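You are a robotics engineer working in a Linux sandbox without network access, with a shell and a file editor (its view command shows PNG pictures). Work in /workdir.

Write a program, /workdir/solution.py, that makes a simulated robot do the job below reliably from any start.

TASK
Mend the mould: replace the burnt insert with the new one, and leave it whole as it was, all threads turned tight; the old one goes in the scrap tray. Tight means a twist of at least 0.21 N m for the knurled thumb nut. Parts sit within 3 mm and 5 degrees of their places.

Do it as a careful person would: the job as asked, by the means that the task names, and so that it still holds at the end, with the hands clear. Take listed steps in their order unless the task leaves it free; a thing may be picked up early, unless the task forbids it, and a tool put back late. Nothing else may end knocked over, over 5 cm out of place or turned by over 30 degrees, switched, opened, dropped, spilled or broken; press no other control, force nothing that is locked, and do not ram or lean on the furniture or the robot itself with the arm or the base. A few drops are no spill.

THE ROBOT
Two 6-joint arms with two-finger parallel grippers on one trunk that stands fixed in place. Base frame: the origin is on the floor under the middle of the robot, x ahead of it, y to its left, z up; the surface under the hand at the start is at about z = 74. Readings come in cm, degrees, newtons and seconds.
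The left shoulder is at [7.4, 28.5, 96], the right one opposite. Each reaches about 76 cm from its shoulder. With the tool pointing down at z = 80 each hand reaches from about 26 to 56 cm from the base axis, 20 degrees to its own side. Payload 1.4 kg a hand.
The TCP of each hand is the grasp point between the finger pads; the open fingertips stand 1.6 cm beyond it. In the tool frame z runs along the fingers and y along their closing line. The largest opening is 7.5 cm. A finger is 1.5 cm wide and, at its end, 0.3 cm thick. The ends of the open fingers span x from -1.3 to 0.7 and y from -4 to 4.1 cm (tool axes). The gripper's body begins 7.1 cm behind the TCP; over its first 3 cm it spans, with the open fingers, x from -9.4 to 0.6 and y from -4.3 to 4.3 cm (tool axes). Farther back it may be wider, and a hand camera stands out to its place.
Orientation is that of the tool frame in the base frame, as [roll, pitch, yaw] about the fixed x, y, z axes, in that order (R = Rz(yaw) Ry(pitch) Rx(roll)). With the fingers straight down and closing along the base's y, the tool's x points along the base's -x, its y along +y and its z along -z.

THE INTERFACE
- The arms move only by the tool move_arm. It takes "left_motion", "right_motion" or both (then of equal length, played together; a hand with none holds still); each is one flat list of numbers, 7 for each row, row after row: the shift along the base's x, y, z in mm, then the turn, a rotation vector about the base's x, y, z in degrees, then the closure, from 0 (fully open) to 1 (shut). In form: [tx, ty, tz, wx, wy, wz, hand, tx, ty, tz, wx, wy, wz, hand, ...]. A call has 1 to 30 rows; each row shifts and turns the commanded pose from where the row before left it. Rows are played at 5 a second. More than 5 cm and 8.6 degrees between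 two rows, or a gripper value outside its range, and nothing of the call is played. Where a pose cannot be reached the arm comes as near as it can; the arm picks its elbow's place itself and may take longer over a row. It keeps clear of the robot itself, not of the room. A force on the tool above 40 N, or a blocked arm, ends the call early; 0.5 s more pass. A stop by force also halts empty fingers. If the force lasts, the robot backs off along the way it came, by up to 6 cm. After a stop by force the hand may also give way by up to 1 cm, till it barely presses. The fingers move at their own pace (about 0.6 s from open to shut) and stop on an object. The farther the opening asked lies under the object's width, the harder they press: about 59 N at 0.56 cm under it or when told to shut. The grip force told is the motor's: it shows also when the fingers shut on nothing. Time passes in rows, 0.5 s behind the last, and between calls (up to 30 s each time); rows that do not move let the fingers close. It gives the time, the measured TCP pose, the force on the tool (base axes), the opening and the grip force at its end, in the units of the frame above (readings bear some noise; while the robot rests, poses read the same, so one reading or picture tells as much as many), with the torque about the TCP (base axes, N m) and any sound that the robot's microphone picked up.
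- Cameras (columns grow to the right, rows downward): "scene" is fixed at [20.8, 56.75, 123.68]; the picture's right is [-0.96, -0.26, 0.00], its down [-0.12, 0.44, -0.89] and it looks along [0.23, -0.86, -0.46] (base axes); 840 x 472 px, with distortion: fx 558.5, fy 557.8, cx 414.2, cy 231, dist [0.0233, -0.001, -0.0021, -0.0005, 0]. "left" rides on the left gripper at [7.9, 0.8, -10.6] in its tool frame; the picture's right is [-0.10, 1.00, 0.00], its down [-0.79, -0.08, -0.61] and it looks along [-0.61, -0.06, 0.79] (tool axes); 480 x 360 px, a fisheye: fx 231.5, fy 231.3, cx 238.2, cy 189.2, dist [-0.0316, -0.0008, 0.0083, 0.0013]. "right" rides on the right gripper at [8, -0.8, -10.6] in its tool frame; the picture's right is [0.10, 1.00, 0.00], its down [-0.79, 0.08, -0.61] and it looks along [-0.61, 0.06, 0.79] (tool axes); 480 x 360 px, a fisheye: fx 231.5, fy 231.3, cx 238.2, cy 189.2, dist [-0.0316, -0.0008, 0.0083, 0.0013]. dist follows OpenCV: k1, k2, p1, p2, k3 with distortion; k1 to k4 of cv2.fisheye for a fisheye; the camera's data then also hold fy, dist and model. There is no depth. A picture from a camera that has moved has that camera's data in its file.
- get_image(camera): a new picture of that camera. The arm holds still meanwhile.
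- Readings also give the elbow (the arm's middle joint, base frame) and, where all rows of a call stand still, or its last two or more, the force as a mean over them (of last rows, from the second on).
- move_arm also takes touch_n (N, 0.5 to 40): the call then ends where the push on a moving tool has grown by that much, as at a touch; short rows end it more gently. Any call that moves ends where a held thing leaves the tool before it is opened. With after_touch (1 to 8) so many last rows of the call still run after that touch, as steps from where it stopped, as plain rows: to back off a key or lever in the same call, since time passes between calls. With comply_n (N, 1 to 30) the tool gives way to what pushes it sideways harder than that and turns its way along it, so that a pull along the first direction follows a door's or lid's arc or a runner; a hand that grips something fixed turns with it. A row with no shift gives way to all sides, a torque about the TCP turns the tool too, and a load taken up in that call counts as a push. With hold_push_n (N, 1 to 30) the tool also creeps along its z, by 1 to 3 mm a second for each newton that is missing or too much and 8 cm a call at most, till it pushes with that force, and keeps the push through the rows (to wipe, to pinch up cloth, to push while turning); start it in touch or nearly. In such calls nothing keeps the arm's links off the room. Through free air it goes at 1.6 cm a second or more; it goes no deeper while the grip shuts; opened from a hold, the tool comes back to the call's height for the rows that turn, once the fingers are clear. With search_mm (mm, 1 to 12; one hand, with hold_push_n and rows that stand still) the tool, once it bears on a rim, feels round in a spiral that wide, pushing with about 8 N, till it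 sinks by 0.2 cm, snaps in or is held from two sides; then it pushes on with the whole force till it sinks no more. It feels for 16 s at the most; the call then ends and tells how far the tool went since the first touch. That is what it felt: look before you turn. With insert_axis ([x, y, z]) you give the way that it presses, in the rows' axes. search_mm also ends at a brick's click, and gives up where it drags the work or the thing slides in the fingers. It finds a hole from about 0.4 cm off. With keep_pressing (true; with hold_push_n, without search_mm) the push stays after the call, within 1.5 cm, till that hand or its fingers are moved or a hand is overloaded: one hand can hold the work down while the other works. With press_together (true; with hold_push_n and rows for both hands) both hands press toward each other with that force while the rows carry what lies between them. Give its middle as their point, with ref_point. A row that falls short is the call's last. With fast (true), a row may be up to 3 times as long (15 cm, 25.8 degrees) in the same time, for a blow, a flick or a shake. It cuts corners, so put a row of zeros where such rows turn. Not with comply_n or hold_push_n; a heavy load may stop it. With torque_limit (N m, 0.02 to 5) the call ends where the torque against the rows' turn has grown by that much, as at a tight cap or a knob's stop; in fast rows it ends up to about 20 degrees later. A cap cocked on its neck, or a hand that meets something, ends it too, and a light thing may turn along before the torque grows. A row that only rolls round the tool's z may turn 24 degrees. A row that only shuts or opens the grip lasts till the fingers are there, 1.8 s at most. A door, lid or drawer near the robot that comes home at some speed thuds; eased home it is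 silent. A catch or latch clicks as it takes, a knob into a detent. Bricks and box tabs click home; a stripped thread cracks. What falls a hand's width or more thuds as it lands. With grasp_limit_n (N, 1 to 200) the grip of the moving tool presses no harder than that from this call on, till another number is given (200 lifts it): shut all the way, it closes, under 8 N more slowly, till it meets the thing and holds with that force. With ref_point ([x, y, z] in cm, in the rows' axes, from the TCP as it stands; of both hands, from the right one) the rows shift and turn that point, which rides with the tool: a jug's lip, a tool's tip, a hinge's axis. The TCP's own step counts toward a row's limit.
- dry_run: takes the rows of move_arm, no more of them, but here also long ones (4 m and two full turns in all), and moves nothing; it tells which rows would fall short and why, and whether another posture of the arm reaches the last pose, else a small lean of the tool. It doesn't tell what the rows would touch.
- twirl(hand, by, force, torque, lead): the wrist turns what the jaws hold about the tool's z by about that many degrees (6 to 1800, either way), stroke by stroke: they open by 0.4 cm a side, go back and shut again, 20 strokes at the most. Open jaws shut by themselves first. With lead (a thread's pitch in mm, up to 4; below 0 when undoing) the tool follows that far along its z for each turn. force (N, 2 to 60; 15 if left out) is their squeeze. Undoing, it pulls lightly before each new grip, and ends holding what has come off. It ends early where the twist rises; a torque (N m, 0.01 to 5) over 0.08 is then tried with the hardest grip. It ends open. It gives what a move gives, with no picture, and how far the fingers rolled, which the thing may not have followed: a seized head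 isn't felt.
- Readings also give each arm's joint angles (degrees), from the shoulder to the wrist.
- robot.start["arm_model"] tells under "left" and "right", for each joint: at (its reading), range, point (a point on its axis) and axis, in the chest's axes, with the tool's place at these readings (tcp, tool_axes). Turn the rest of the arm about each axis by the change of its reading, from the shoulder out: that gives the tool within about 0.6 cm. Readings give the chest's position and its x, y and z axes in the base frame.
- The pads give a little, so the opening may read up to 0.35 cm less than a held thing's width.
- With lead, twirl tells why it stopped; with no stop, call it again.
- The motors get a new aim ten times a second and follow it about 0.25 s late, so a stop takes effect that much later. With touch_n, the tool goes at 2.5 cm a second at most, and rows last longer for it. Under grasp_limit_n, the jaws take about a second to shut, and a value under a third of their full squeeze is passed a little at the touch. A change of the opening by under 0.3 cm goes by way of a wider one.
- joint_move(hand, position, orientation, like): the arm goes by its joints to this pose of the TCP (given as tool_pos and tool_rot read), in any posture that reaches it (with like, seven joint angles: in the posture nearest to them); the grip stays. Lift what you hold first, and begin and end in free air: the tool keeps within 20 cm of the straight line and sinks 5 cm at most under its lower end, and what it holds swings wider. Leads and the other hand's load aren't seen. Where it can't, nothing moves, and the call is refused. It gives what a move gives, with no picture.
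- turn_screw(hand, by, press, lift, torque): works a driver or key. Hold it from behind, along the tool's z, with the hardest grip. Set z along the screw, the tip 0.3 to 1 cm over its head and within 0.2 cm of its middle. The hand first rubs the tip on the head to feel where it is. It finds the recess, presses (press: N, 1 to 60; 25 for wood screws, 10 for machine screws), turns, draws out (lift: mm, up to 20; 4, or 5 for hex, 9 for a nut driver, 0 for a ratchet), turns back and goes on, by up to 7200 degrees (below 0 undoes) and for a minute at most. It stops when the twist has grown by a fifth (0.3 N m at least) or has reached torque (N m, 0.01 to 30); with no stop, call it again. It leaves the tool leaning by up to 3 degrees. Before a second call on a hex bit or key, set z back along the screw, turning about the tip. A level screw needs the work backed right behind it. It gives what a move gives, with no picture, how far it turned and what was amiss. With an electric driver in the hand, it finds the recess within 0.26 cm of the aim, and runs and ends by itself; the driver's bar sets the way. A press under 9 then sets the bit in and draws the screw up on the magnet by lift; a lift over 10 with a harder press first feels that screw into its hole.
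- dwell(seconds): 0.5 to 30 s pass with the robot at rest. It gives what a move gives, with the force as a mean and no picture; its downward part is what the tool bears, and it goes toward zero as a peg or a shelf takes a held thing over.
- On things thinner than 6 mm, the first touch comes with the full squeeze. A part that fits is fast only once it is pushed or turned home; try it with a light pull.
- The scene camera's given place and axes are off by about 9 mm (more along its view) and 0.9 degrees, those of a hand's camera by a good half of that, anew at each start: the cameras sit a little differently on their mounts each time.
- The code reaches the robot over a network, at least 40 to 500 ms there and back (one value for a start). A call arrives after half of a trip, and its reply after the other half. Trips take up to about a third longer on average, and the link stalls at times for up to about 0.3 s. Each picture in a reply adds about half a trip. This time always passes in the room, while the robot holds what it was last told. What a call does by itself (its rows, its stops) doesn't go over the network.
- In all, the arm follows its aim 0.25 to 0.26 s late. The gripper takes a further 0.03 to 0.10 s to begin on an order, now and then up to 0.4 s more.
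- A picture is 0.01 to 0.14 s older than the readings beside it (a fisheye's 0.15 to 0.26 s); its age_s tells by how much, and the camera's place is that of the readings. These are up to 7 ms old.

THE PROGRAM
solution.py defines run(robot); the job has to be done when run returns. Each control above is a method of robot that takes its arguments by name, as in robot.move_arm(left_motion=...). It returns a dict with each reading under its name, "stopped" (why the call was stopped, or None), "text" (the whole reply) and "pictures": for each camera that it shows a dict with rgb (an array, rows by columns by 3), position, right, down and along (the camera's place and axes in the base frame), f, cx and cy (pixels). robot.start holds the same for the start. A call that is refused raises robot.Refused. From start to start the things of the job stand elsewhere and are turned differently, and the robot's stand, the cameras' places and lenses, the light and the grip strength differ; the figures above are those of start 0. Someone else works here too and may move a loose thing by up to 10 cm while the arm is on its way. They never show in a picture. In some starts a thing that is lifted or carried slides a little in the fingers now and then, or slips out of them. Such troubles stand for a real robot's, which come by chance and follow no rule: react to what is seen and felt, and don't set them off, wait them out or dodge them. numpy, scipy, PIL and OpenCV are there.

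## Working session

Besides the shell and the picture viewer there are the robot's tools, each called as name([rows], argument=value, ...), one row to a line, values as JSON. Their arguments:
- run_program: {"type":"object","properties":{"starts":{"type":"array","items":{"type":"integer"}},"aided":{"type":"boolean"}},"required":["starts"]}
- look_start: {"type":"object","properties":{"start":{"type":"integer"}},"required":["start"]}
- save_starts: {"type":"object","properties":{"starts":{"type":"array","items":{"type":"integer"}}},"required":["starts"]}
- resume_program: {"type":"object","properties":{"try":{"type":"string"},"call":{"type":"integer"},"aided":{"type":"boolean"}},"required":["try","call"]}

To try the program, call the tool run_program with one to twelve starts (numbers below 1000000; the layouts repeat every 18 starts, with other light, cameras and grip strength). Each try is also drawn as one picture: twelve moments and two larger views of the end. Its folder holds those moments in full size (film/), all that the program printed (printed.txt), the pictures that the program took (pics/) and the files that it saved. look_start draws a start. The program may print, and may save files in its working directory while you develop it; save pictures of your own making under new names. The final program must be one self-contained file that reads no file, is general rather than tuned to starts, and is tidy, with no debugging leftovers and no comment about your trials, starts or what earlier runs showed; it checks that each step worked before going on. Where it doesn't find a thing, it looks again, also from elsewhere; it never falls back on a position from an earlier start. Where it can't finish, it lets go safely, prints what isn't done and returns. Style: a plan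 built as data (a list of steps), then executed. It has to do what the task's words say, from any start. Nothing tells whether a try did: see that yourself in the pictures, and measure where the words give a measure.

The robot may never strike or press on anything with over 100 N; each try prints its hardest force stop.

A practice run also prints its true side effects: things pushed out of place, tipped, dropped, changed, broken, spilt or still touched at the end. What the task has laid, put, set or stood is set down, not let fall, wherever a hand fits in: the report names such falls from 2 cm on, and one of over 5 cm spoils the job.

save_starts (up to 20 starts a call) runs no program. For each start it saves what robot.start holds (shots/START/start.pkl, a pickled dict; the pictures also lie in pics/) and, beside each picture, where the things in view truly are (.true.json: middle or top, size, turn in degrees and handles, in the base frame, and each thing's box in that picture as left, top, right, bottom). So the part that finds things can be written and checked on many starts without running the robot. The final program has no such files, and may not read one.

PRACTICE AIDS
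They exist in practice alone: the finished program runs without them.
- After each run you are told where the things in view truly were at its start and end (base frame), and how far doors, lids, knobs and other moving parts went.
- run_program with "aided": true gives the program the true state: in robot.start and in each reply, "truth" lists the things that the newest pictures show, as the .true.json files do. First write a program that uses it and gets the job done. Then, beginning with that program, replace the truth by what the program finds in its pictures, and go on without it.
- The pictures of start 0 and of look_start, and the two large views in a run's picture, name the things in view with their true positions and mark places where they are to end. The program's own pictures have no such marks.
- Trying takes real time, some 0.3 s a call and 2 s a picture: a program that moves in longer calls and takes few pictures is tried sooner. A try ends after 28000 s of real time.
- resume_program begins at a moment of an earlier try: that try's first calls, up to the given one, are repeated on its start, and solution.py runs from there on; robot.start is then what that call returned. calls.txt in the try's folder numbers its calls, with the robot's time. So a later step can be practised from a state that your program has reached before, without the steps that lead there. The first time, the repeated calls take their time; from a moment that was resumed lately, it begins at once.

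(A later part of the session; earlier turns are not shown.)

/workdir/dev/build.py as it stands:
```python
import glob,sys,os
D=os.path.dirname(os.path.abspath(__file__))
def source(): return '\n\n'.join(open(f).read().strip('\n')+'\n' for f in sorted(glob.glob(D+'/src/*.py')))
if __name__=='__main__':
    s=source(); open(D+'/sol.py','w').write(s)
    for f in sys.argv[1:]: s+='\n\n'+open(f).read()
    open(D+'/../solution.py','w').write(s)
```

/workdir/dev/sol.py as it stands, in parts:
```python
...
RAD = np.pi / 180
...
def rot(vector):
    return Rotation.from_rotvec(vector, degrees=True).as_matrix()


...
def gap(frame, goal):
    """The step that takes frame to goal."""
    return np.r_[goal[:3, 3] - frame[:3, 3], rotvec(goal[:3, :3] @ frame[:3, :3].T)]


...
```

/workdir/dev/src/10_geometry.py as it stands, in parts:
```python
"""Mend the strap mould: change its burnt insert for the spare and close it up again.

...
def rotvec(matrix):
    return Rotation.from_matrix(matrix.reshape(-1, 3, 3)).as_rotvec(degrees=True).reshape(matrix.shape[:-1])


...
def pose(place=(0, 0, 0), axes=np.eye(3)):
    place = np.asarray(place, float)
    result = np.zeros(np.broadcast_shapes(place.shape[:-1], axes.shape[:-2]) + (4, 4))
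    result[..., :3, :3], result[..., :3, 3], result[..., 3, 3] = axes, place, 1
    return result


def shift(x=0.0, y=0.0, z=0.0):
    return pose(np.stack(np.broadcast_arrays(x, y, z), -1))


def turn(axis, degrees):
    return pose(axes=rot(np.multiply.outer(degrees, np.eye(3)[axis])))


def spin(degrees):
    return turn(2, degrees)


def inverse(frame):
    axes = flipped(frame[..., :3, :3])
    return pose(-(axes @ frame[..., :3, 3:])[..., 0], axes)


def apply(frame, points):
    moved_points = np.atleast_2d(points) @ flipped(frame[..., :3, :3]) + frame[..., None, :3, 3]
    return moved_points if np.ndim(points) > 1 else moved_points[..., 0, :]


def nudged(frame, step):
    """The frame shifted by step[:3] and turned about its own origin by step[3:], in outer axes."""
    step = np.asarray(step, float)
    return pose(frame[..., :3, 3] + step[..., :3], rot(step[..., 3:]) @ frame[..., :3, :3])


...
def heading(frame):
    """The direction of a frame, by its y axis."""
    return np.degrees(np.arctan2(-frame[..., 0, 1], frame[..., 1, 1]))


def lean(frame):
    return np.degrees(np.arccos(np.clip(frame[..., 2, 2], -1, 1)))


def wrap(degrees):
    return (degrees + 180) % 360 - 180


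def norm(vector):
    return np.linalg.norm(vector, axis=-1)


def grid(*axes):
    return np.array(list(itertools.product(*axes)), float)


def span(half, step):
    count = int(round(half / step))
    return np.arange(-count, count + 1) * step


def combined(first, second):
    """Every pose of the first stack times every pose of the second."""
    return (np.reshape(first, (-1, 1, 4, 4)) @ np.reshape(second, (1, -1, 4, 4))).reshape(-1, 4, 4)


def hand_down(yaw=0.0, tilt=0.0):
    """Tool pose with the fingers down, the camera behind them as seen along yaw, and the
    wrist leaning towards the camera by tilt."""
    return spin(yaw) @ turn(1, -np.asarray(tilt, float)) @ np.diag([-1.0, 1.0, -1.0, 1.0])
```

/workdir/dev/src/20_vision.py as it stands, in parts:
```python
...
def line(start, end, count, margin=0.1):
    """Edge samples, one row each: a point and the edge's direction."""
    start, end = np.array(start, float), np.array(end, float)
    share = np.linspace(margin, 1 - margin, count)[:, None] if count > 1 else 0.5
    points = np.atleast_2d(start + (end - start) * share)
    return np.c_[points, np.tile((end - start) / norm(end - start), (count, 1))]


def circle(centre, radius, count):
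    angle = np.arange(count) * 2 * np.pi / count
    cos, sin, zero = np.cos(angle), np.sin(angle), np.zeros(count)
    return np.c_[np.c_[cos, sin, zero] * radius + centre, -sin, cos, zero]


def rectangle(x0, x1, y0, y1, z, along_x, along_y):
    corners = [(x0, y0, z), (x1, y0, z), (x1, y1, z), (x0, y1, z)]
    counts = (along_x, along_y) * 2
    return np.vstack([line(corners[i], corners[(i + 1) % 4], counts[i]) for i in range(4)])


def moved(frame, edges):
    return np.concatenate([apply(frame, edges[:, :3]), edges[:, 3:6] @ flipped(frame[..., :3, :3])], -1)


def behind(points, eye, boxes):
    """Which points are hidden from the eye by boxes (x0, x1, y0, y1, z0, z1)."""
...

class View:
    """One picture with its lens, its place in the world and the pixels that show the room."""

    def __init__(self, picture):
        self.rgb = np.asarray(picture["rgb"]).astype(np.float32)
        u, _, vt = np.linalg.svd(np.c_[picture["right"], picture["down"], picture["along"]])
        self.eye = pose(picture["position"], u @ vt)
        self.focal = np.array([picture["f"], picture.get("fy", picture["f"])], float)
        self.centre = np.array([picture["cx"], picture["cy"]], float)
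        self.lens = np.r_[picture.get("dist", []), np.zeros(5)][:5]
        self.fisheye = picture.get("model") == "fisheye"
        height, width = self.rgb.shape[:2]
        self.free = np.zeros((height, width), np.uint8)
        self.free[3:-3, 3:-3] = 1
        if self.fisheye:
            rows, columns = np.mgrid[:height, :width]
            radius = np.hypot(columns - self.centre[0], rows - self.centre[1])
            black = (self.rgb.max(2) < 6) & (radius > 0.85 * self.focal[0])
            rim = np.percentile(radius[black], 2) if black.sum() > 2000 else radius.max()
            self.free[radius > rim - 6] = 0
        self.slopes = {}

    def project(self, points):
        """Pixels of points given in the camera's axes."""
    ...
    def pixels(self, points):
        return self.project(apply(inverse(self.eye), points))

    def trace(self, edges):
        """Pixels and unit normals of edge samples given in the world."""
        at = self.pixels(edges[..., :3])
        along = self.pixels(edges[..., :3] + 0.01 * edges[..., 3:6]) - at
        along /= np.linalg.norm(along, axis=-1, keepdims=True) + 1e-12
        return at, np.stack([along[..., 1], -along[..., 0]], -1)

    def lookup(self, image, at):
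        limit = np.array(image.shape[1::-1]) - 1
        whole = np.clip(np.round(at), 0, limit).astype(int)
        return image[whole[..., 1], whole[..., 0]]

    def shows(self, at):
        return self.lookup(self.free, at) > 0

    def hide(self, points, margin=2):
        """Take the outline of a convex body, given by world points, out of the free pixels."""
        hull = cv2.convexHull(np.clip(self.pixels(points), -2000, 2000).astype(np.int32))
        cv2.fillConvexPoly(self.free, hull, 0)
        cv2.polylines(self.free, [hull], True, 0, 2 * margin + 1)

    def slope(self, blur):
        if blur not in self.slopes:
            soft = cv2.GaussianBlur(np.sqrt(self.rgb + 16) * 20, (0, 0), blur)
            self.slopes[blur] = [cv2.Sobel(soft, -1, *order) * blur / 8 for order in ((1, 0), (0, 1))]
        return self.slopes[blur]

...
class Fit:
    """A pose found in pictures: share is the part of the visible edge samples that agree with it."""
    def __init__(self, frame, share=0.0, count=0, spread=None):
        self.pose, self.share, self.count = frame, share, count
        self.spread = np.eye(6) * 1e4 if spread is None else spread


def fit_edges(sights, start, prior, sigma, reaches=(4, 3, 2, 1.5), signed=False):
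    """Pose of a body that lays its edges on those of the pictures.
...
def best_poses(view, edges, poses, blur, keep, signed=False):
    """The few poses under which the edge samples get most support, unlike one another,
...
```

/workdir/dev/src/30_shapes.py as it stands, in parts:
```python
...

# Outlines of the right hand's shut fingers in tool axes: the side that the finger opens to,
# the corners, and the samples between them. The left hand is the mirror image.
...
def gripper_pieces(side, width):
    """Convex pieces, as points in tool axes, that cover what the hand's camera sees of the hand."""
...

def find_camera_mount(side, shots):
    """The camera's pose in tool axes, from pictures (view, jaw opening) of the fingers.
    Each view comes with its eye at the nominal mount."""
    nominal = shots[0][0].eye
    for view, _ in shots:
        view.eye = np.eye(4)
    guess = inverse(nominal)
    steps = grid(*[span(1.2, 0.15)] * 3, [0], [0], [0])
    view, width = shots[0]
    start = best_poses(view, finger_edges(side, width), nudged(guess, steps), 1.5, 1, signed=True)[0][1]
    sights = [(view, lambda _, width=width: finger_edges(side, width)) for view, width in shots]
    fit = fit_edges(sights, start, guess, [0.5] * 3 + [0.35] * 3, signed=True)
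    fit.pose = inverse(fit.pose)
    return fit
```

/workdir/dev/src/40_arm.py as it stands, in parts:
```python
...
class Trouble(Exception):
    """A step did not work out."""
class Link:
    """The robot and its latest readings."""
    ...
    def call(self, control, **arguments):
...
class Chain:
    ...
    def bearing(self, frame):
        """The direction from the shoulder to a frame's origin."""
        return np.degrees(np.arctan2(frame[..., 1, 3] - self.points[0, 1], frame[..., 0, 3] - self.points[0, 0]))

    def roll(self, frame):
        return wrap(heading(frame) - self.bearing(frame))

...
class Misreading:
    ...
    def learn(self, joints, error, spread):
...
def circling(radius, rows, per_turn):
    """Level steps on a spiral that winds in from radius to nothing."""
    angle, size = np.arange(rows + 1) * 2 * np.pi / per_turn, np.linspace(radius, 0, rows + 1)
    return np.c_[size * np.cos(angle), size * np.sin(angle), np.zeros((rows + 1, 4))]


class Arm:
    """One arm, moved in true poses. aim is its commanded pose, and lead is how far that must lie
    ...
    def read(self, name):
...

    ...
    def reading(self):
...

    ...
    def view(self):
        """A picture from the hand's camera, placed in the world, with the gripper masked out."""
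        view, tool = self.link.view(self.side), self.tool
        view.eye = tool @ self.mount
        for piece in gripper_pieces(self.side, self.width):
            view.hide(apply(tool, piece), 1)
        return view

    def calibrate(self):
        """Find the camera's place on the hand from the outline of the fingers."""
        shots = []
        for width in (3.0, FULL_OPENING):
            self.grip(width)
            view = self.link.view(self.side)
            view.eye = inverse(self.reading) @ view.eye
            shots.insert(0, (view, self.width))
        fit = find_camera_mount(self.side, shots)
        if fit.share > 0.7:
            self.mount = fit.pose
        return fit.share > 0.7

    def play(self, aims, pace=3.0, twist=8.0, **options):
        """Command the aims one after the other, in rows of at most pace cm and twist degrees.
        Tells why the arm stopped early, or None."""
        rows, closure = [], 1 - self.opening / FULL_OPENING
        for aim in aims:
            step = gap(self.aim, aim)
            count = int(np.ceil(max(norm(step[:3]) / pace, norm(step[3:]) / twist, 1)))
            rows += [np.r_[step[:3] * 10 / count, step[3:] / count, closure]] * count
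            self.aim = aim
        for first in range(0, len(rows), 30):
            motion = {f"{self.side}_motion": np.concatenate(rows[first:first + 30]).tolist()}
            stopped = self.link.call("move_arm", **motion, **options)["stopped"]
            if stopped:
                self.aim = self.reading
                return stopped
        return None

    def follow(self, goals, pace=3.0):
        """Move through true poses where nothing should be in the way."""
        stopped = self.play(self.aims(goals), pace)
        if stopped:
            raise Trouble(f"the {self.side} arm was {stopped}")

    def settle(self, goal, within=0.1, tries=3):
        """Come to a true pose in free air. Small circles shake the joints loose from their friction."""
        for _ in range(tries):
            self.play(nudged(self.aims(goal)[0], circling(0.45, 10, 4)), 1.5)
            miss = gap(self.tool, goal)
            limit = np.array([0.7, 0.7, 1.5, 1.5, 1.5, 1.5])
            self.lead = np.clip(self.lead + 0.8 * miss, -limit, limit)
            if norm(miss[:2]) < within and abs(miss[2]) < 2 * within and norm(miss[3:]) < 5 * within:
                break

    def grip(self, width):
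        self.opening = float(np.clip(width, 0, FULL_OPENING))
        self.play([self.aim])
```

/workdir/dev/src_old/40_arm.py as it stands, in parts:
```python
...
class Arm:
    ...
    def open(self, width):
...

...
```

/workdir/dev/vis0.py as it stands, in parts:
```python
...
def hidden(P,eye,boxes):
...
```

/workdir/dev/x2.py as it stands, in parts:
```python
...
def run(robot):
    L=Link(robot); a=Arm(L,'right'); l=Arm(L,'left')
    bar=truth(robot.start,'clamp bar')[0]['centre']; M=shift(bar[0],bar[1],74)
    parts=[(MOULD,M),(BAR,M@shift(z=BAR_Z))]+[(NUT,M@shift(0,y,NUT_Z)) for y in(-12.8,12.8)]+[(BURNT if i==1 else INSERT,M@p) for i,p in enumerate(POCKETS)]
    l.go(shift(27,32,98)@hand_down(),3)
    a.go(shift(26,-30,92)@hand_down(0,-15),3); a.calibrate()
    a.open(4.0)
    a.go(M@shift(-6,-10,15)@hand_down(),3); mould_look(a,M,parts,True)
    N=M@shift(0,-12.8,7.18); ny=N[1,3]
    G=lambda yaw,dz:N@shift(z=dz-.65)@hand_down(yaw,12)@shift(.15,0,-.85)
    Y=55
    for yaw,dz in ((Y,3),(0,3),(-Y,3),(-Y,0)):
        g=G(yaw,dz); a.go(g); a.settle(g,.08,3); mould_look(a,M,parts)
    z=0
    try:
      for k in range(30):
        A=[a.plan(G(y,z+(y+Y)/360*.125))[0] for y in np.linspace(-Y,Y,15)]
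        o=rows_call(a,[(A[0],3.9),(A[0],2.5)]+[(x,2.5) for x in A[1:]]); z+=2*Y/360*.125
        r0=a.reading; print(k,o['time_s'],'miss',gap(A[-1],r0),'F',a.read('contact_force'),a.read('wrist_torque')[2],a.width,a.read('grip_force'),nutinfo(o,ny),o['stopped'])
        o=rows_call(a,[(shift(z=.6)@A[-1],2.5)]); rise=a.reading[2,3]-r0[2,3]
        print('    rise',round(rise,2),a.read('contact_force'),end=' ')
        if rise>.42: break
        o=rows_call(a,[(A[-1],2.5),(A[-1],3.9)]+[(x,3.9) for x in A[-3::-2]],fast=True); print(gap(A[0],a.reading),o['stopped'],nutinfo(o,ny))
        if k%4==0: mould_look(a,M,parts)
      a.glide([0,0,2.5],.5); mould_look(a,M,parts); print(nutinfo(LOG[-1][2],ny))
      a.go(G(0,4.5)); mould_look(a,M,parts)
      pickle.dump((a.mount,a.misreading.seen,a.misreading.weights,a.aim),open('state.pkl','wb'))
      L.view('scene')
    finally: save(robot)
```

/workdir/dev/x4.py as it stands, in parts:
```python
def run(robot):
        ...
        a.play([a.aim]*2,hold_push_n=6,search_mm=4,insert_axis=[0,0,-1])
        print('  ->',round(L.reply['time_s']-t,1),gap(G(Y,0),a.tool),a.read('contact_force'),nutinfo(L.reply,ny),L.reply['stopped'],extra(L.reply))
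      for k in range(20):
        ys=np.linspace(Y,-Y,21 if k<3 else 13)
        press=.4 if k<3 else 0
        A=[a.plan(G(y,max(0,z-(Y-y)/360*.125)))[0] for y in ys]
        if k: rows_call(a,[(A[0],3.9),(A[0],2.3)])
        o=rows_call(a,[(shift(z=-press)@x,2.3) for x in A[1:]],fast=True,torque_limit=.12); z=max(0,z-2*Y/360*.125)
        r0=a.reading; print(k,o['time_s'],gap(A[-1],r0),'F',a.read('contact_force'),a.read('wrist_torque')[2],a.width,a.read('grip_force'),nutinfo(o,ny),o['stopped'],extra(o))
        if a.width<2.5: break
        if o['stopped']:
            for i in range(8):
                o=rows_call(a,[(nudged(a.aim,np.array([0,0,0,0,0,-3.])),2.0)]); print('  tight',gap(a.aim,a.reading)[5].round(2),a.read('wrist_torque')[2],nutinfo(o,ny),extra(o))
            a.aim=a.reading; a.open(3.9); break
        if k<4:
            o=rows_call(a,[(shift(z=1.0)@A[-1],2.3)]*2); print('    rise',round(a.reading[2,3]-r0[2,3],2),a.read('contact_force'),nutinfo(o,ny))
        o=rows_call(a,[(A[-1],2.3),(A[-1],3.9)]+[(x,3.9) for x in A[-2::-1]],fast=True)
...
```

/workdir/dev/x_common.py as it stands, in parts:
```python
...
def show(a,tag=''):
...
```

View /tmp/s.png

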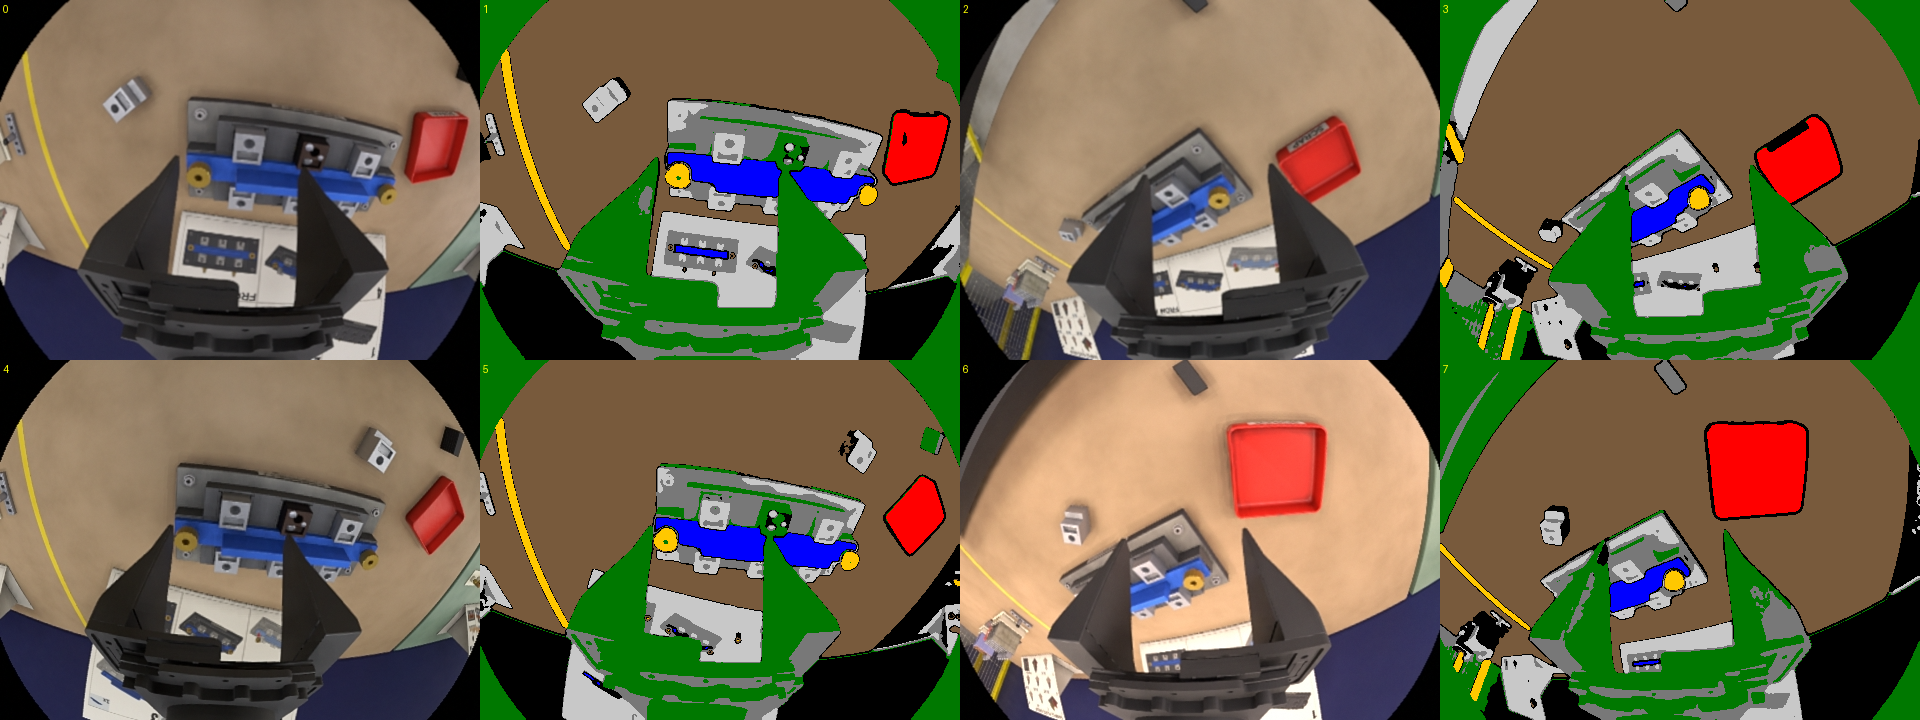

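```bash
cd /workdir/dev; python3 - <<'E'
s=open('src/20_vision.py').read()
s=s.replace('''        self.slopes = {}

''','''        self.slopes, self.colours = {}, colour_masks(self.rgb)

''',1)
s=s.replace('''class View:
''','''def colour_masks(rgb):
    """Which pixels show which material, judged against the colour of the table top."""
    red, green, blue = np.moveaxis(np.log(cv2.GaussianBlur(rgb, (0, 0), 0.8) + 4), -1, 0)
    tones = np.array([red - green, blue - green, green])
    tan = (tones[0] > 0.05) & (tones[0] < 0.45) & (tones[1] < -0.1) & (tones[1] > -0.5) & (green > 4.2)
    usual = np.median(tones[:, tan], 1) if tan.sum() > 2000 else np.array([0.17, -0.23, 5.0])
    warm, cold, light = tones - usual[:, None, None]
    masks = {"table": (np.abs(warm) < 0.07) & (np.abs(cold) < 0.08) & (light > -0.8),
             "red": warm > 0.55, "blue": (cold > 0.45) & (warm < -0.25), "brass": (cold < -0.12) & (warm < 0.3)}
    plain = ~np.any(list(masks.values()), 0)
    return {**masks, "steel": plain & (light > -1.0) & (cold > 0.05), "soot": plain & (light < -0.45)}


class View:
''',1)
s=s.replace('''    def trace(self, edges):''','''    def on_level(self, at, z):
        """The points at height z that pixels show."""
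        rays = np.c_[(at - self.centre) / self.focal, np.ones(len(at))]
        if self.fisheye:
            angle = norm(rays[:, :2]) + 1e-9
            angle_seen = angle.copy()
            for _ in range(5):
                angle = angle_seen / np.polyval([*self.lens[3::-1], 1], np.minimum(angle ** 2, 2.0))
            rays = np.c_[rays[:, :2] * (np.sin(angle) / angle_seen)[:, None], np.cos(angle)]
        rays = rays @ self.eye[:3, :3].T
        return self.eye[:3, 3] + rays * ((z - self.eye[2, 3]) / np.minimum(rays[:, 2], -0.05))[:, None]

    def trace(self, edges):''',1)
i=s.index('    def hide(self'); j=s.index('    def slope(self')
s=s[:i]+'''    def cover(self, pieces, margin=0):
        """The pixels of convex pieces, each given by world points."""
        mask = np.zeros_like(self.free)
        for piece in pieces:
            cv2.fillConvexPoly(mask, cv2.convexHull(np.round(self.pixels(piece)).clip(-2000, 2000).astype(np.int32)), 1)
        return widened(mask, margin)

'''+s[j:]
s=s.replace('''def colour_masks(''','''def widened(mask, margin):
    """A mask grown by margin pixels, or shrunk if that is below 0."""
    disc = cv2.getStructuringElement(cv2.MORPH_ELLIPSE, (2 * abs(margin) + 1,) * 2)
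    return (cv2.dilate if margin > 0 else cv2.erode)(mask.astype(np.uint8), disc) > 0


def colour_masks(''',1)
s=s.replace("self.free = np.zeros((height, width), np.uint8)\n        self.free[3:-3, 3:-3] = 1","self.free = np.zeros((height, width), bool)\n        self.free[3:-3, 3:-3] = True").replace("self.free[radius > rim - 6] = 0","self.free &= radius < rim - 6").replace("return self.lookup(self.free, at) > 0","return self.lookup(self.free, at)").replace("mask = np.zeros_like(self.free)","mask = np.zeros(self.free.shape, np.uint8)")
s=s.replace('''        self.spread = np.eye(6) * 1e4 if spread is None else spread
''','''        self.spread = np.eye(6) * 1e4 if spread is None else spread
        self.merit = count * (2 - 1 / share) if share else -np.inf
''')
open('src/20_vision.py','w').write(s)

s=open('src/40_arm.py').read()
s=s.replace('''        for piece in gripper_pieces(self.side, self.width):
            view.hide(apply(tool, piece), 1)
''','''        view.free &= ~view.cover([apply(tool, piece) for piece in gripper_pieces(self.side, self.width)], 1)
''')
i=s.index('    def play(self'); j=s.index('    def settle(self')
s=s[:i]+'''    def play(self, aims, pace=3.0, twist=8.0, **options):
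        """Command the aims one after the other, in rows of at most pace cm and twist degrees.
        A number among them is a new opening of the jaws. Tells why the arm stopped early, or None."""
        rows = []
        for aim in aims:
            if np.isscalar(aim):
                self.opening, aim = float(np.clip(aim, 0, FULL_OPENING)), self.aim
            step = gap(self.aim, aim)
            count = int(np.ceil(max(norm(step[:3]) / pace, norm(step[3:]) / twist, 1)))
            rows += [np.r_[step[:3] * 10 / count, step[3:] / count, 1 - self.opening / FULL_OPENING]] * count
            self.aim = aim
        for first in range(0, len(rows), 30):
            motion = {f"{self.side}_motion": np.concatenate(rows[first:first + 30]).tolist()}
            stopped = self.link.call("move_arm", **motion, **options)["stopped"]
            if stopped:
                self.aim = self.reading
                return stopped
        return None

    def move(self, aims, pace=3.0, twist=8.0, **options):
        """Play aims where nothing should stop the arm or take its load."""
        stopped = self.play(aims, pace, twist, **options)
        if self.load and self.width < self.load.shape.width - 0.5:
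            lost, self.load = self.load, None
            lost.pose = None
            raise Trouble(f"the {lost.name} slipped out of the fingers")
        if stopped:
            raise Trouble(f"the {self.side} arm {stopped}")

'''+s[j:]
s=s.replace("self.play(nudged(self.aims(goal)[0], circling(0.45, 10, 4)), 1.5)","self.move(nudged(self.aims(goal)[0], circling(0.45, 10, 4)), 1.5)")
s=s[:s.index('\n    def grip(self')]
s=s.replace("self.grip(width)","self.play([width])")
open('src/40_arm.py','w').write(s)

s=open('src/30_shapes.py').read()
tail=s[s.index("# Outlines of the right hand's"):]
head='''# ---------------------------------------------------------------- shapes of the parts and the hand
# Each part's origin lies in the middle of its underside, z up. The mould's y runs along its
# bar; an insert's x points from its body to its heel. Heights count from the table.

TABLE_Z, FULL_OPENING = 74.0, 7.5
SEAT_Z, BLOCK_Z, BAR_Z, NUT_Z, STUD_TIP_Z = 2.0, 4.0, 4.27, 5.07, 6.12
STUD_Y, POCKET_X, POCKET_Y = 12.8, 3.1, 7.5
NUT_RADIUS, NUT_HEIGHT, NUT_COLLAR = 1.42, 2.11, 0.76
PITCH, THREAD_LENGTH = 0.125, 0.76
PINCH = shift(0.15, 0, -0.85)


class Shape:
    """Edges that show in pictures and boxes that fill the body. A part that is handled also has
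    its width between the jaws, the tool poses that grip it, and the turns that leave it alike."""

    def __init__(self, edges, boxes, width=None, grips=None, alike=(0,)):
        self.edges, self.boxes = np.vstack(edges), np.array(boxes, float)
        self.width, self.grips, self.alike = width, grips, spin(np.array(alike, float))
        self.pieces = np.array([grid(x, y, box[4:]) for box in self.boxes
                                for x in self.cuts(*box[:2]) for y in self.cuts(*box[2:4])])
        self.points = np.unique(self.pieces.reshape(-1, 3), axis=0)
        self.middle = (self.points.min(0) + self.points.max(0)) / 2

    @staticmethod
    def cuts(low, high):
        marks = np.linspace(low, high, int(np.ceil((high - low) / 4)) + 1)
        return list(zip(marks, marks[1:]))

    def visible(self, frame, eye, others=()):
        """Edge samples that neither the body nor the other things hide from the eye."""
        edges = self.edges[~behind(self.edges[:, :3], apply(inverse(frame), eye), self.boxes)]
        for other in others:
            back = inverse(other.pose)
            edges = edges[~behind(apply(back @ frame, edges[:, :3]), apply(back, eye), other.shape.boxes)]
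        return edges


def grips_round(centre, yaws, tilts, distance=0.0):
    """Tool poses that pinch a part at some distance from a centre, coming from many directions."""
    return shift(*centre) @ hand_down(*grid(yaws, tilts).T) @ shift(z=-distance) @ PINCH


def insert_shape(marks):
    edges = [rectangle(-2.3, 1.3, -1.61, 1.61, 4.0, 6, 6), line((2.3, -1.6, 2.27), (2.3, 1.6, 2.27), 5),
             rectangle(-2.3, 2.3, -1.6, 1.6, 0.0, 4, 3)]
    for y in (-1.6, 1.6):
        edges += [line((1.3, y, 2.27), (2.3, y, 2.27), 2, 0.3), line((-2.3, y, 0), (-2.3, y, 4), 4, 0.15),
                  line((1.3, y, 2.27), (1.3, y, 4), 2, 0.3), line((2.3, y, 0), (2.3, y, 2.27), 2, 0.3)]
    if marks:
        edges += [circle((-1.19, 0, 4.0), 0.57, 10), rectangle(-0.21, 0.9, -1.19, 1.19, 4.0, 1, 4)]
    return Shape(edges, [(-2.3, 1.3, -1.6, 1.6, 0, 4.0), (1.2, 2.3, -1.6, 1.6, 0, 2.27)],
                 3.2, grips_round((-0.45, 0, 2.0), (0, 180), np.arange(-16, 45, 6), 1.2))


def mould_shape():
    edges = [rectangle(-7.4, 7.4, -15.18, 15.18, 1.95, 14, 28), rectangle(-5.89, 5.89, -11.2, 11.2, BLOCK_Z, 14, 22)]
    boxes = [(-7.4, 7.4, -15.18, 15.18, 0, 1.95), (-5.89, 5.89, -11.2, 11.2, 0, BLOCK_Z), (7.4, 9.6, -9, 9, 0, 1.7)]
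    for end in (-1, 1):
        edges.append(line((-2, end * 14.77, BAR_Z), (2, end * 14.77, BAR_Z), 4))
        boxes += [(-2, 2, *sorted((end * 11.2, end * 14.77)), 0, BAR_Z),
                  (-0.4, 0.4, end * STUD_Y - 0.4, end * STUD_Y + 0.4, 0, STUD_TIP_Z)]
        for side in (-1, 1):
            edges += [circle((side * 5.8, end * 13.5, 2.56), 0.22, 6),
                      line((side * 2, end * 11.2, BAR_Z), (side * 2, end * 14.77, BAR_Z), 4)]
    return Shape(edges, boxes)


def nut_shape():
    edges = [circle((0, 0, NUT_HEIGHT), NUT_RADIUS, 32), circle((0, 0, NUT_HEIGHT), 0.43, 12),
             circle((0, 0, NUT_COLLAR), NUT_RADIUS, 32)]
    head = [(-x, x, -y, y, NUT_COLLAR, NUT_HEIGHT) for x, y in ((1.36, 0.5), (1.03, 1.03), (0.5, 1.36))]
    return Shape(edges, head + [(-0.7, 0.7, -0.7, 0.7, 0, NUT_COLLAR)], 2.8,
                 grips_round((0, 0, NUT_HEIGHT - 0.65), [0], (10, 15, 20, 25, 30)), wrap(np.arange(0, 360, 15)))


def tray_shape():
    sides = [moved(spin(angle), line((-6, 6, z), (6, 6, z), 12, 0.14)) for angle in (0, 90, 180, 270) for z in (0.2, 3)]
    return Shape(sides, [(-6, 6, -6, 6, 0, 0.4), (-6, -5.7, -6, 6, 0, 3), (5.7, 6, -6, 6, 0, 3),
                         (-6, 6, -6, -5.7, 0, 3), (-6, 6, 5.7, 6, 0, 3)])


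MOULD, NUT, TRAY = mould_shape(), nut_shape(), tray_shape()
INSERT, BURNT = insert_shape(True), insert_shape(False)
BAR = Shape([rectangle(-1.65, 1.65, -14.6, 14.6, 0.8, 5, 30), rectangle(-0.58, 0.58, -8.44, 8.44, 4.0, 4, 16),
             line((-0.58, -8.44, 0.8), (0.58, -8.44, 0.8), 3), line((-0.58, 8.44, 0.8), (0.58, 8.44, 0.8), 3)],
            [(-1.65, 1.65, -14.6, 14.6, 0, 0.8), (-0.58, 0.58, -8.44, 8.44, 0, 4.0)],
            1.16, grips_round((0, 0, 2.95), (90, -90), (-4, 2, 8, 14, 20)), (0, 180))
POCKETS = [shift(side * POCKET_X, row * POCKET_Y, SEAT_Z) @ spin(0 if side < 0 else 180)
           for side in (-1, 1) for row in (-1, 0, 1)]
STAND = Shape([np.zeros((0, 6))], [(-10, 16, -46, 46, 0, 13)])

'''
tail=tail.replace('''def find_camera_mount(''','''def hand_points(width):
    """Points in tool axes that cover the fingers, the gripper's body and the camera."""
    near = [(0.65, 0.3, 1.6), (0.65, 0.8, -1.2), (0.65, 2.5, -5.3)]
    far = [(0.65, 0.3, 1.6), (-0.7, 0.3, 1.5), (-4.4, 0.5, -3.0), (-9.4, 0.5, -5.6)]
    finger = np.vstack([np.linspace(a, b, 6) for edge in (near, far) for a, b in zip(edge, edge[1:])])
    finger = np.vstack([finger + (0, width / 2, 0), finger[-18:-6] * (1, 0, 1) + (0, width / 2, 0)])
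    body = grid(np.linspace(-9.4, 0.7, 5), np.linspace(-4.4, 4.4, 5), [-7.0])
    wrist = grid((-11, 0), (-4.5, 4.5), (-14, -21, -28))
    camera = grid((7.2, 9, 10.7), (-2.2, 0, 2.2), [-9.8])
    return np.vstack([finger, finger * (1, -1, 1), body, wrist, camera])


def find_camera_mount(''')
open('src/30_shapes.py','w').write(head+tail)
E
cat > src/50_scene.py <<'E'
# ---------------------------------------------------------------- what is known of the bench


class Thing:
    """A part. Its pose is None while unknown; home is its place in the mould's axes, and fitted
    tells that it sits in the mould."""

    def __init__(self, name, shape, colour, home=None):
        self.name, self.shape, self.colour, self.home = name, shape, colour, home
        self.pose, self.fitted = None, False

    def pieces(self):
        return apply(self.pose, self.shape.pieces)


class Heights:
    """A height map of the bench, for keeping the hand and its load clear of things."""

    CELL, CORNER, SIZE = 0.25, np.array([5.0, -80.0]), (360, 580)
    FLOOR = np.dstack([*(np.indices(SIZE) * CELL + CORNER[:, None, None]), np.full(SIZE, TABLE_Z)])

    def __init__(self, things, unseen, margin, least=0.0):
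        """Where no table was seen, something may stand that is the taller the wider it is."""
        depth = cv2.distanceTransform(unseen.astype(np.uint8), cv2.DIST_L2, 3) * self.CELL
        tops = TABLE_Z + np.maximum(np.minimum(3.5 + 1.8 * depth, 27) * unseen, least).astype(np.float32)
        pieces = [piece for thing in things for piece in thing.pieces()]
        drawn = np.zeros(self.SIZE, np.float32)
        for piece in sorted(pieces, key=lambda piece: piece[:, 2].max()):
            cv2.fillConvexPoly(drawn, self.outline(piece), float(piece[:, 2].max()))
        disc = cv2.getStructuringElement(cv2.MORPH_ELLIPSE, (2 * round(margin / self.CELL) + 1,) * 2)
        self.tops = cv2.dilate(np.maximum(tops, drawn), disc)

    @classmethod
    def cells(cls, points):
        cells = np.clip(np.round((points[..., :2] - cls.CORNER) / cls.CELL), 0, np.array(cls.SIZE) - 1).astype(int)
        return cells[..., 0], cells[..., 1]

    @classmethod
    def outline(cls, points):
        return cv2.convexHull(np.stack(cls.cells(points)[::-1], -1).astype(np.int32))

    def headroom(self, points):
        return (points[..., 2] - self.tops[self.cells(points)]).min(-1)

    def elbowroom(self, points):
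        """The least level distance from points to anything that stands on the table."""
        bare = (self.tops < TABLE_Z + 0.2).astype(np.uint8)
        return cv2.distanceTransform(bare, cv2.DIST_L2, 3)[self.cells(points)].min(-1) * self.CELL


class Scene:
    """The things of the job, and the part of the table that was seen to be bare."""

    def __init__(self):
        self.mould, self.stand = Thing("mould", MOULD, "steel"), Thing("robot's stand", STAND, None)
        self.stand.pose = shift(z=TABLE_Z)
        self.bar = Thing("clamp bar", BAR, "blue", shift(z=BAR_Z))
        self.nuts = [Thing(f"{name} nut", NUT, "brass", shift(0, end * STUD_Y, NUT_Z))
                     for name, end in (("right", -1), ("left", 1))]
        self.inserts = [Thing("insert", INSERT, "steel", pocket) for pocket in POCKETS]
        self.burnt, self.spare = Thing("burnt insert", BURNT, "soot"), Thing("new insert", INSERT, "steel")
        self.tray = Thing("scrap tray", TRAY, "red")
        self.bare = np.zeros(Heights.SIZE, bool)

    def things(self, but=()):
        everything = [self.mould, self.bar, *self.nuts, *self.inserts, self.burnt, self.spare, self.tray]
        return [thing for thing in everything if thing.pose is not None and thing not in but]

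    def named(self, name):
        return next(thing for thing in (self.bar, *self.nuts, self.burnt, self.spare, self.tray) if thing.name == name)

    def put_home(self, thing, rise=0.0):
        thing.pose, thing.fitted = self.mould.pose @ thing.home @ shift(z=rise), True

    def heights(self, but, margin, least=0.0):
        return Heights([self.stand, *self.things(but)], ~self.bare, margin, least)

    def set_mould(self, frame):
        self.mould.pose = frame
        for thing in (self.bar, *self.nuts, *self.inserts):
            self.put_home(thing)

    def mould_edges(self, view):
        """The visible edges of the mould and all that is fitted to it, in the mould's axes."""
        parts = [thing for thing in self.things() if thing.fitted or thing is self.mould]
        return np.vstack([moved(inverse(self.mould.pose) @ part.pose,
                                part.shape.visible(part.pose, view.eye[:3, 3], self.things([part]))) for part in parts])

    def find_mould(self, view):
        """The mould as this view shows it, found by its blue bar, or None."""
        best = Fit(None)
        for points in self.blobs(view, view.colours["blue"], TABLE_Z + BAR_Z + 1.5, 15, 400):
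            direction = np.linalg.eigh(np.cov(points[:, :2].T))[1][:, 1]
            yaw = (np.degrees(np.arctan2(direction[1], direction[0]))) % 180 - 90
            self.set_mould(shift(*points[:, :2].mean(0), TABLE_Z) @ spin(yaw))
            edges, (x, y, z, yaw) = self.mould_edges(view), grid(span(2, 0.5), span(9, 0.5), span(2, 1), span(4, 2)).T
            for _, start in best_poses(view, edges[::3], self.mould.pose @ shift(x, y, z) @ spin(yaw), 2.0, 6):
                fit = fit_edges([(view, lambda _: edges)], start, start, [3] * 3 + [5] * 3, (7, 5, 4, 3, 2, 1.5))
                best = max(best, fit, key=lambda fit: fit.merit)
        for thing in self.things():
            thing.pose = None
        return best if best.share > 0.7 and best.count > 120 else None

    def sight_mould(self, view):
        """The known mould as this view shows it, or None."""
        edges, frame, best = self.mould_edges(view), self.mould.pose, Fit(None)
        for swing, step in ((1.5, 0.5), (7.5, 0.75)):
            steps = grid([0], [0], span(swing / 6, 1), span(swing, step), span(swing, step), span(swing * 0.7, 2))
            poses = view.eye @ nudged(np.eye(4), steps) @ inverse(view.eye) @ frame
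            for _, start in best_poses(view, edges[::2], poses, 1.5, 2 if swing < 2 else 4):
                fit = fit_edges([(view, lambda _: edges)], start, frame, [2] * 3 + [4] * 3)
                best = max(best, fit, key=lambda fit: fit.merit)
            if best.share > 0.72:
                break
        return best if best.share > 0.62 and best.count > 70 else None

    def spot_burnt(self, view):
        """Tell the burnt insert from the sound ones by its dark top. False if that is not clear."""
        tops = [view.pixels(apply(insert.pose, grid(span(1.3, 0.26) - 0.5, span(1.3, 0.26), [4])))
                for insert in self.inserts]
        light = np.array([np.median(view.lookup(view.rgb, at)[view.shows(at)].mean(1))
                          if view.shows(at).mean() > 0.5 else np.nan for at in tops])
        if np.isfinite(light).sum() < 3 or np.nanmin(light) > 0.5 * np.sort(light)[1]:
            return False
        self.burnt.home = self.spare.home = self.inserts.pop(np.nanargmin(light)).home
        self.put_home(self.burnt)
        return True

    def covered(self, view, but=(), margin=2):
        return view.cover([piece for thing in self.things(but) for piece in thing.pieces()], margin)

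    def map_table(self, view, held):
        """Note where this view shows that nothing unknown stands."""
        known = (view.colours["table"] | self.covered(view, [held], 4)) & view.free
        if held:
            known &= ~view.cover(held.pieces(), 3)
        steep = norm(Heights.FLOOR[..., :2] - view.eye[:2, 3]) < 1.5 * (view.eye[2, 3] - TABLE_Z)
        self.bare |= widened(view.lookup(known, view.pixels(Heights.FLOOR)) & steep, -2)

    def vacant(self, view, thing, frame):
        """Whether the table looks bare where the thing would stand at frame. Notes it if not."""
        ground = apply(frame, thing.shape.points)
        patch = cv2.fillConvexPoly(np.zeros(Heights.SIZE, np.uint8), Heights.outline(ground), 1)
        at = view.pixels(Heights.FLOOR[widened(patch, 2)])
        seen = view.shows(at) & ~view.lookup(self.covered(view, margin=5), at)
        if (seen & ~view.lookup(view.colours["table"], at)).sum() * Heights.CELL ** 2 < 1.5:
            return True
        self.bare &= ~widened(patch, 4)
        return False

    @staticmethod
    def blobs(view, mask, z, least, most):
        """Patches of a mask, as points at height z, that cover least to most cm2 of the bench."""
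        count, labels = cv2.connectedComponents((widened(widened(mask, -1), 2) & view.free).astype(np.uint8))
        found = []
        for label in np.flatnonzero(np.bincount(labels.ravel())[1:] > 25) + 1:
            points = view.on_level(np.argwhere(labels == label)[:, ::-1], z)
            area = cv2.contourArea(cv2.convexHull(points[:, :2].astype(np.float32)))
            x, y = points[:, :2].mean(0)
            if least < area < most and 17 < x < 75 and abs(y) < 70:
                found.append(points)
        return found

    def colour_share(self, view, thing, frame):
        """The share of the thing's colour in its outline at frame, or None if that is mostly hidden."""
        outline = view.cover(apply(frame, thing.shape.pieces), -1)
        before = [other for other in self.things([thing, self.mould, self.tray])
                  if norm(other.pose[:3, 3] - view.eye[:3, 3]) < norm(frame[:3, 3] - view.eye[:3, 3])]
        shown = outline & view.free & ~view.cover([piece for other in before for piece in other.pieces()], 2)
        in_view = view.shows(view.pixels(apply(frame, thing.shape.points))).mean()
        if shown.sum() < max(40, 0.3 * outline.sum()) or in_view < 0.25:
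            return None
        return view.colours[thing.colour][shown].mean()

    def best_fit(self, view, thing, starts, sigma):
        """The best fit of a thing's edges from several starts that also has the thing's colour."""
        others, best = self.things([thing]), Fit(None)
        for start in starts:
            edges = thing.shape.visible(start, view.eye[:3, 3], others)
            fit = fit_edges([(view, lambda _: edges)], start, start, sigma)
            if fit.merit > best.merit and (self.colour_share(view, thing, fit.pose) or 0) > 0.55:
                best = fit
        return best

    def likely_poses(self, view, thing, frames, reach, keep):
        """The best supported poses within a level reach of any of the frames."""
        slides, found = shift(*grid(*[span(reach, reach / 6)] * 2).T), []
        for frame in frames:
            edges = thing.shape.visible(frame, view.eye[:3, 3])
            found += best_poses(view, edges, slides @ frame, 1.5, 1)
        return [frame for _, frame in sorted(found, key=lambda entry: -entry[0])[:keep]]

    def locate(self, view, thing):
        """Find a loose thing in a view, at its last place or elsewhere on the table. True if seen."""
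        best, sigma, shape = Fit(None), (1, 1, 0.25, 0.7, 0.7, 8), thing.shape
        if thing.pose is not None:
            frames = nudged(thing.pose, grid([0], [0], [0], [0], [0], [0] if shape is NUT else span(8, 4)))
            best = self.best_fit(view, thing, self.likely_poses(view, thing, frames, 1.2, 2), sigma)
        if best.share < 0.8:
            size = np.prod(np.ptp(shape.points, axis=0)[:2])
            mask = view.colours[thing.colour] & ~self.covered(view, [thing])
            yaws = [0] if shape is NUT else np.arange(0, {TRAY: 90, BAR: 180}.get(shape, 360), 4 if size > 50 else 10)
            for points in self.blobs(view, mask, TABLE_Z + shape.middle[2], 0.4 * size, 5 * size):
                frames = shift(*points[:, :2].mean(0), TABLE_Z) @ spin(np.array(yaws))
                starts = self.likely_poses(view, thing, frames, np.sqrt(size) / 5 + 0.6, 5)
                best = max(best, self.best_fit(view, thing, starts, sigma), key=lambda fit: fit.merit)
        if best.share < 0.55 or best.count < 16:
            return False
        thing.pose = best.pose
        return True

    def keep_track(self, view, held):
        """Look for the loose things that are missing or no longer where they were."""
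        for thing in (self.tray, self.spare, self.bar, self.burnt, *self.nuts):
            if thing is not held and not thing.fitted and (thing is not self.burnt or thing.home is not None):
                if thing.pose is not None:
                    share = self.colour_share(view, thing, thing.pose)
                    if share is None or share > 0.25:
                        continue
                    thing.pose = None
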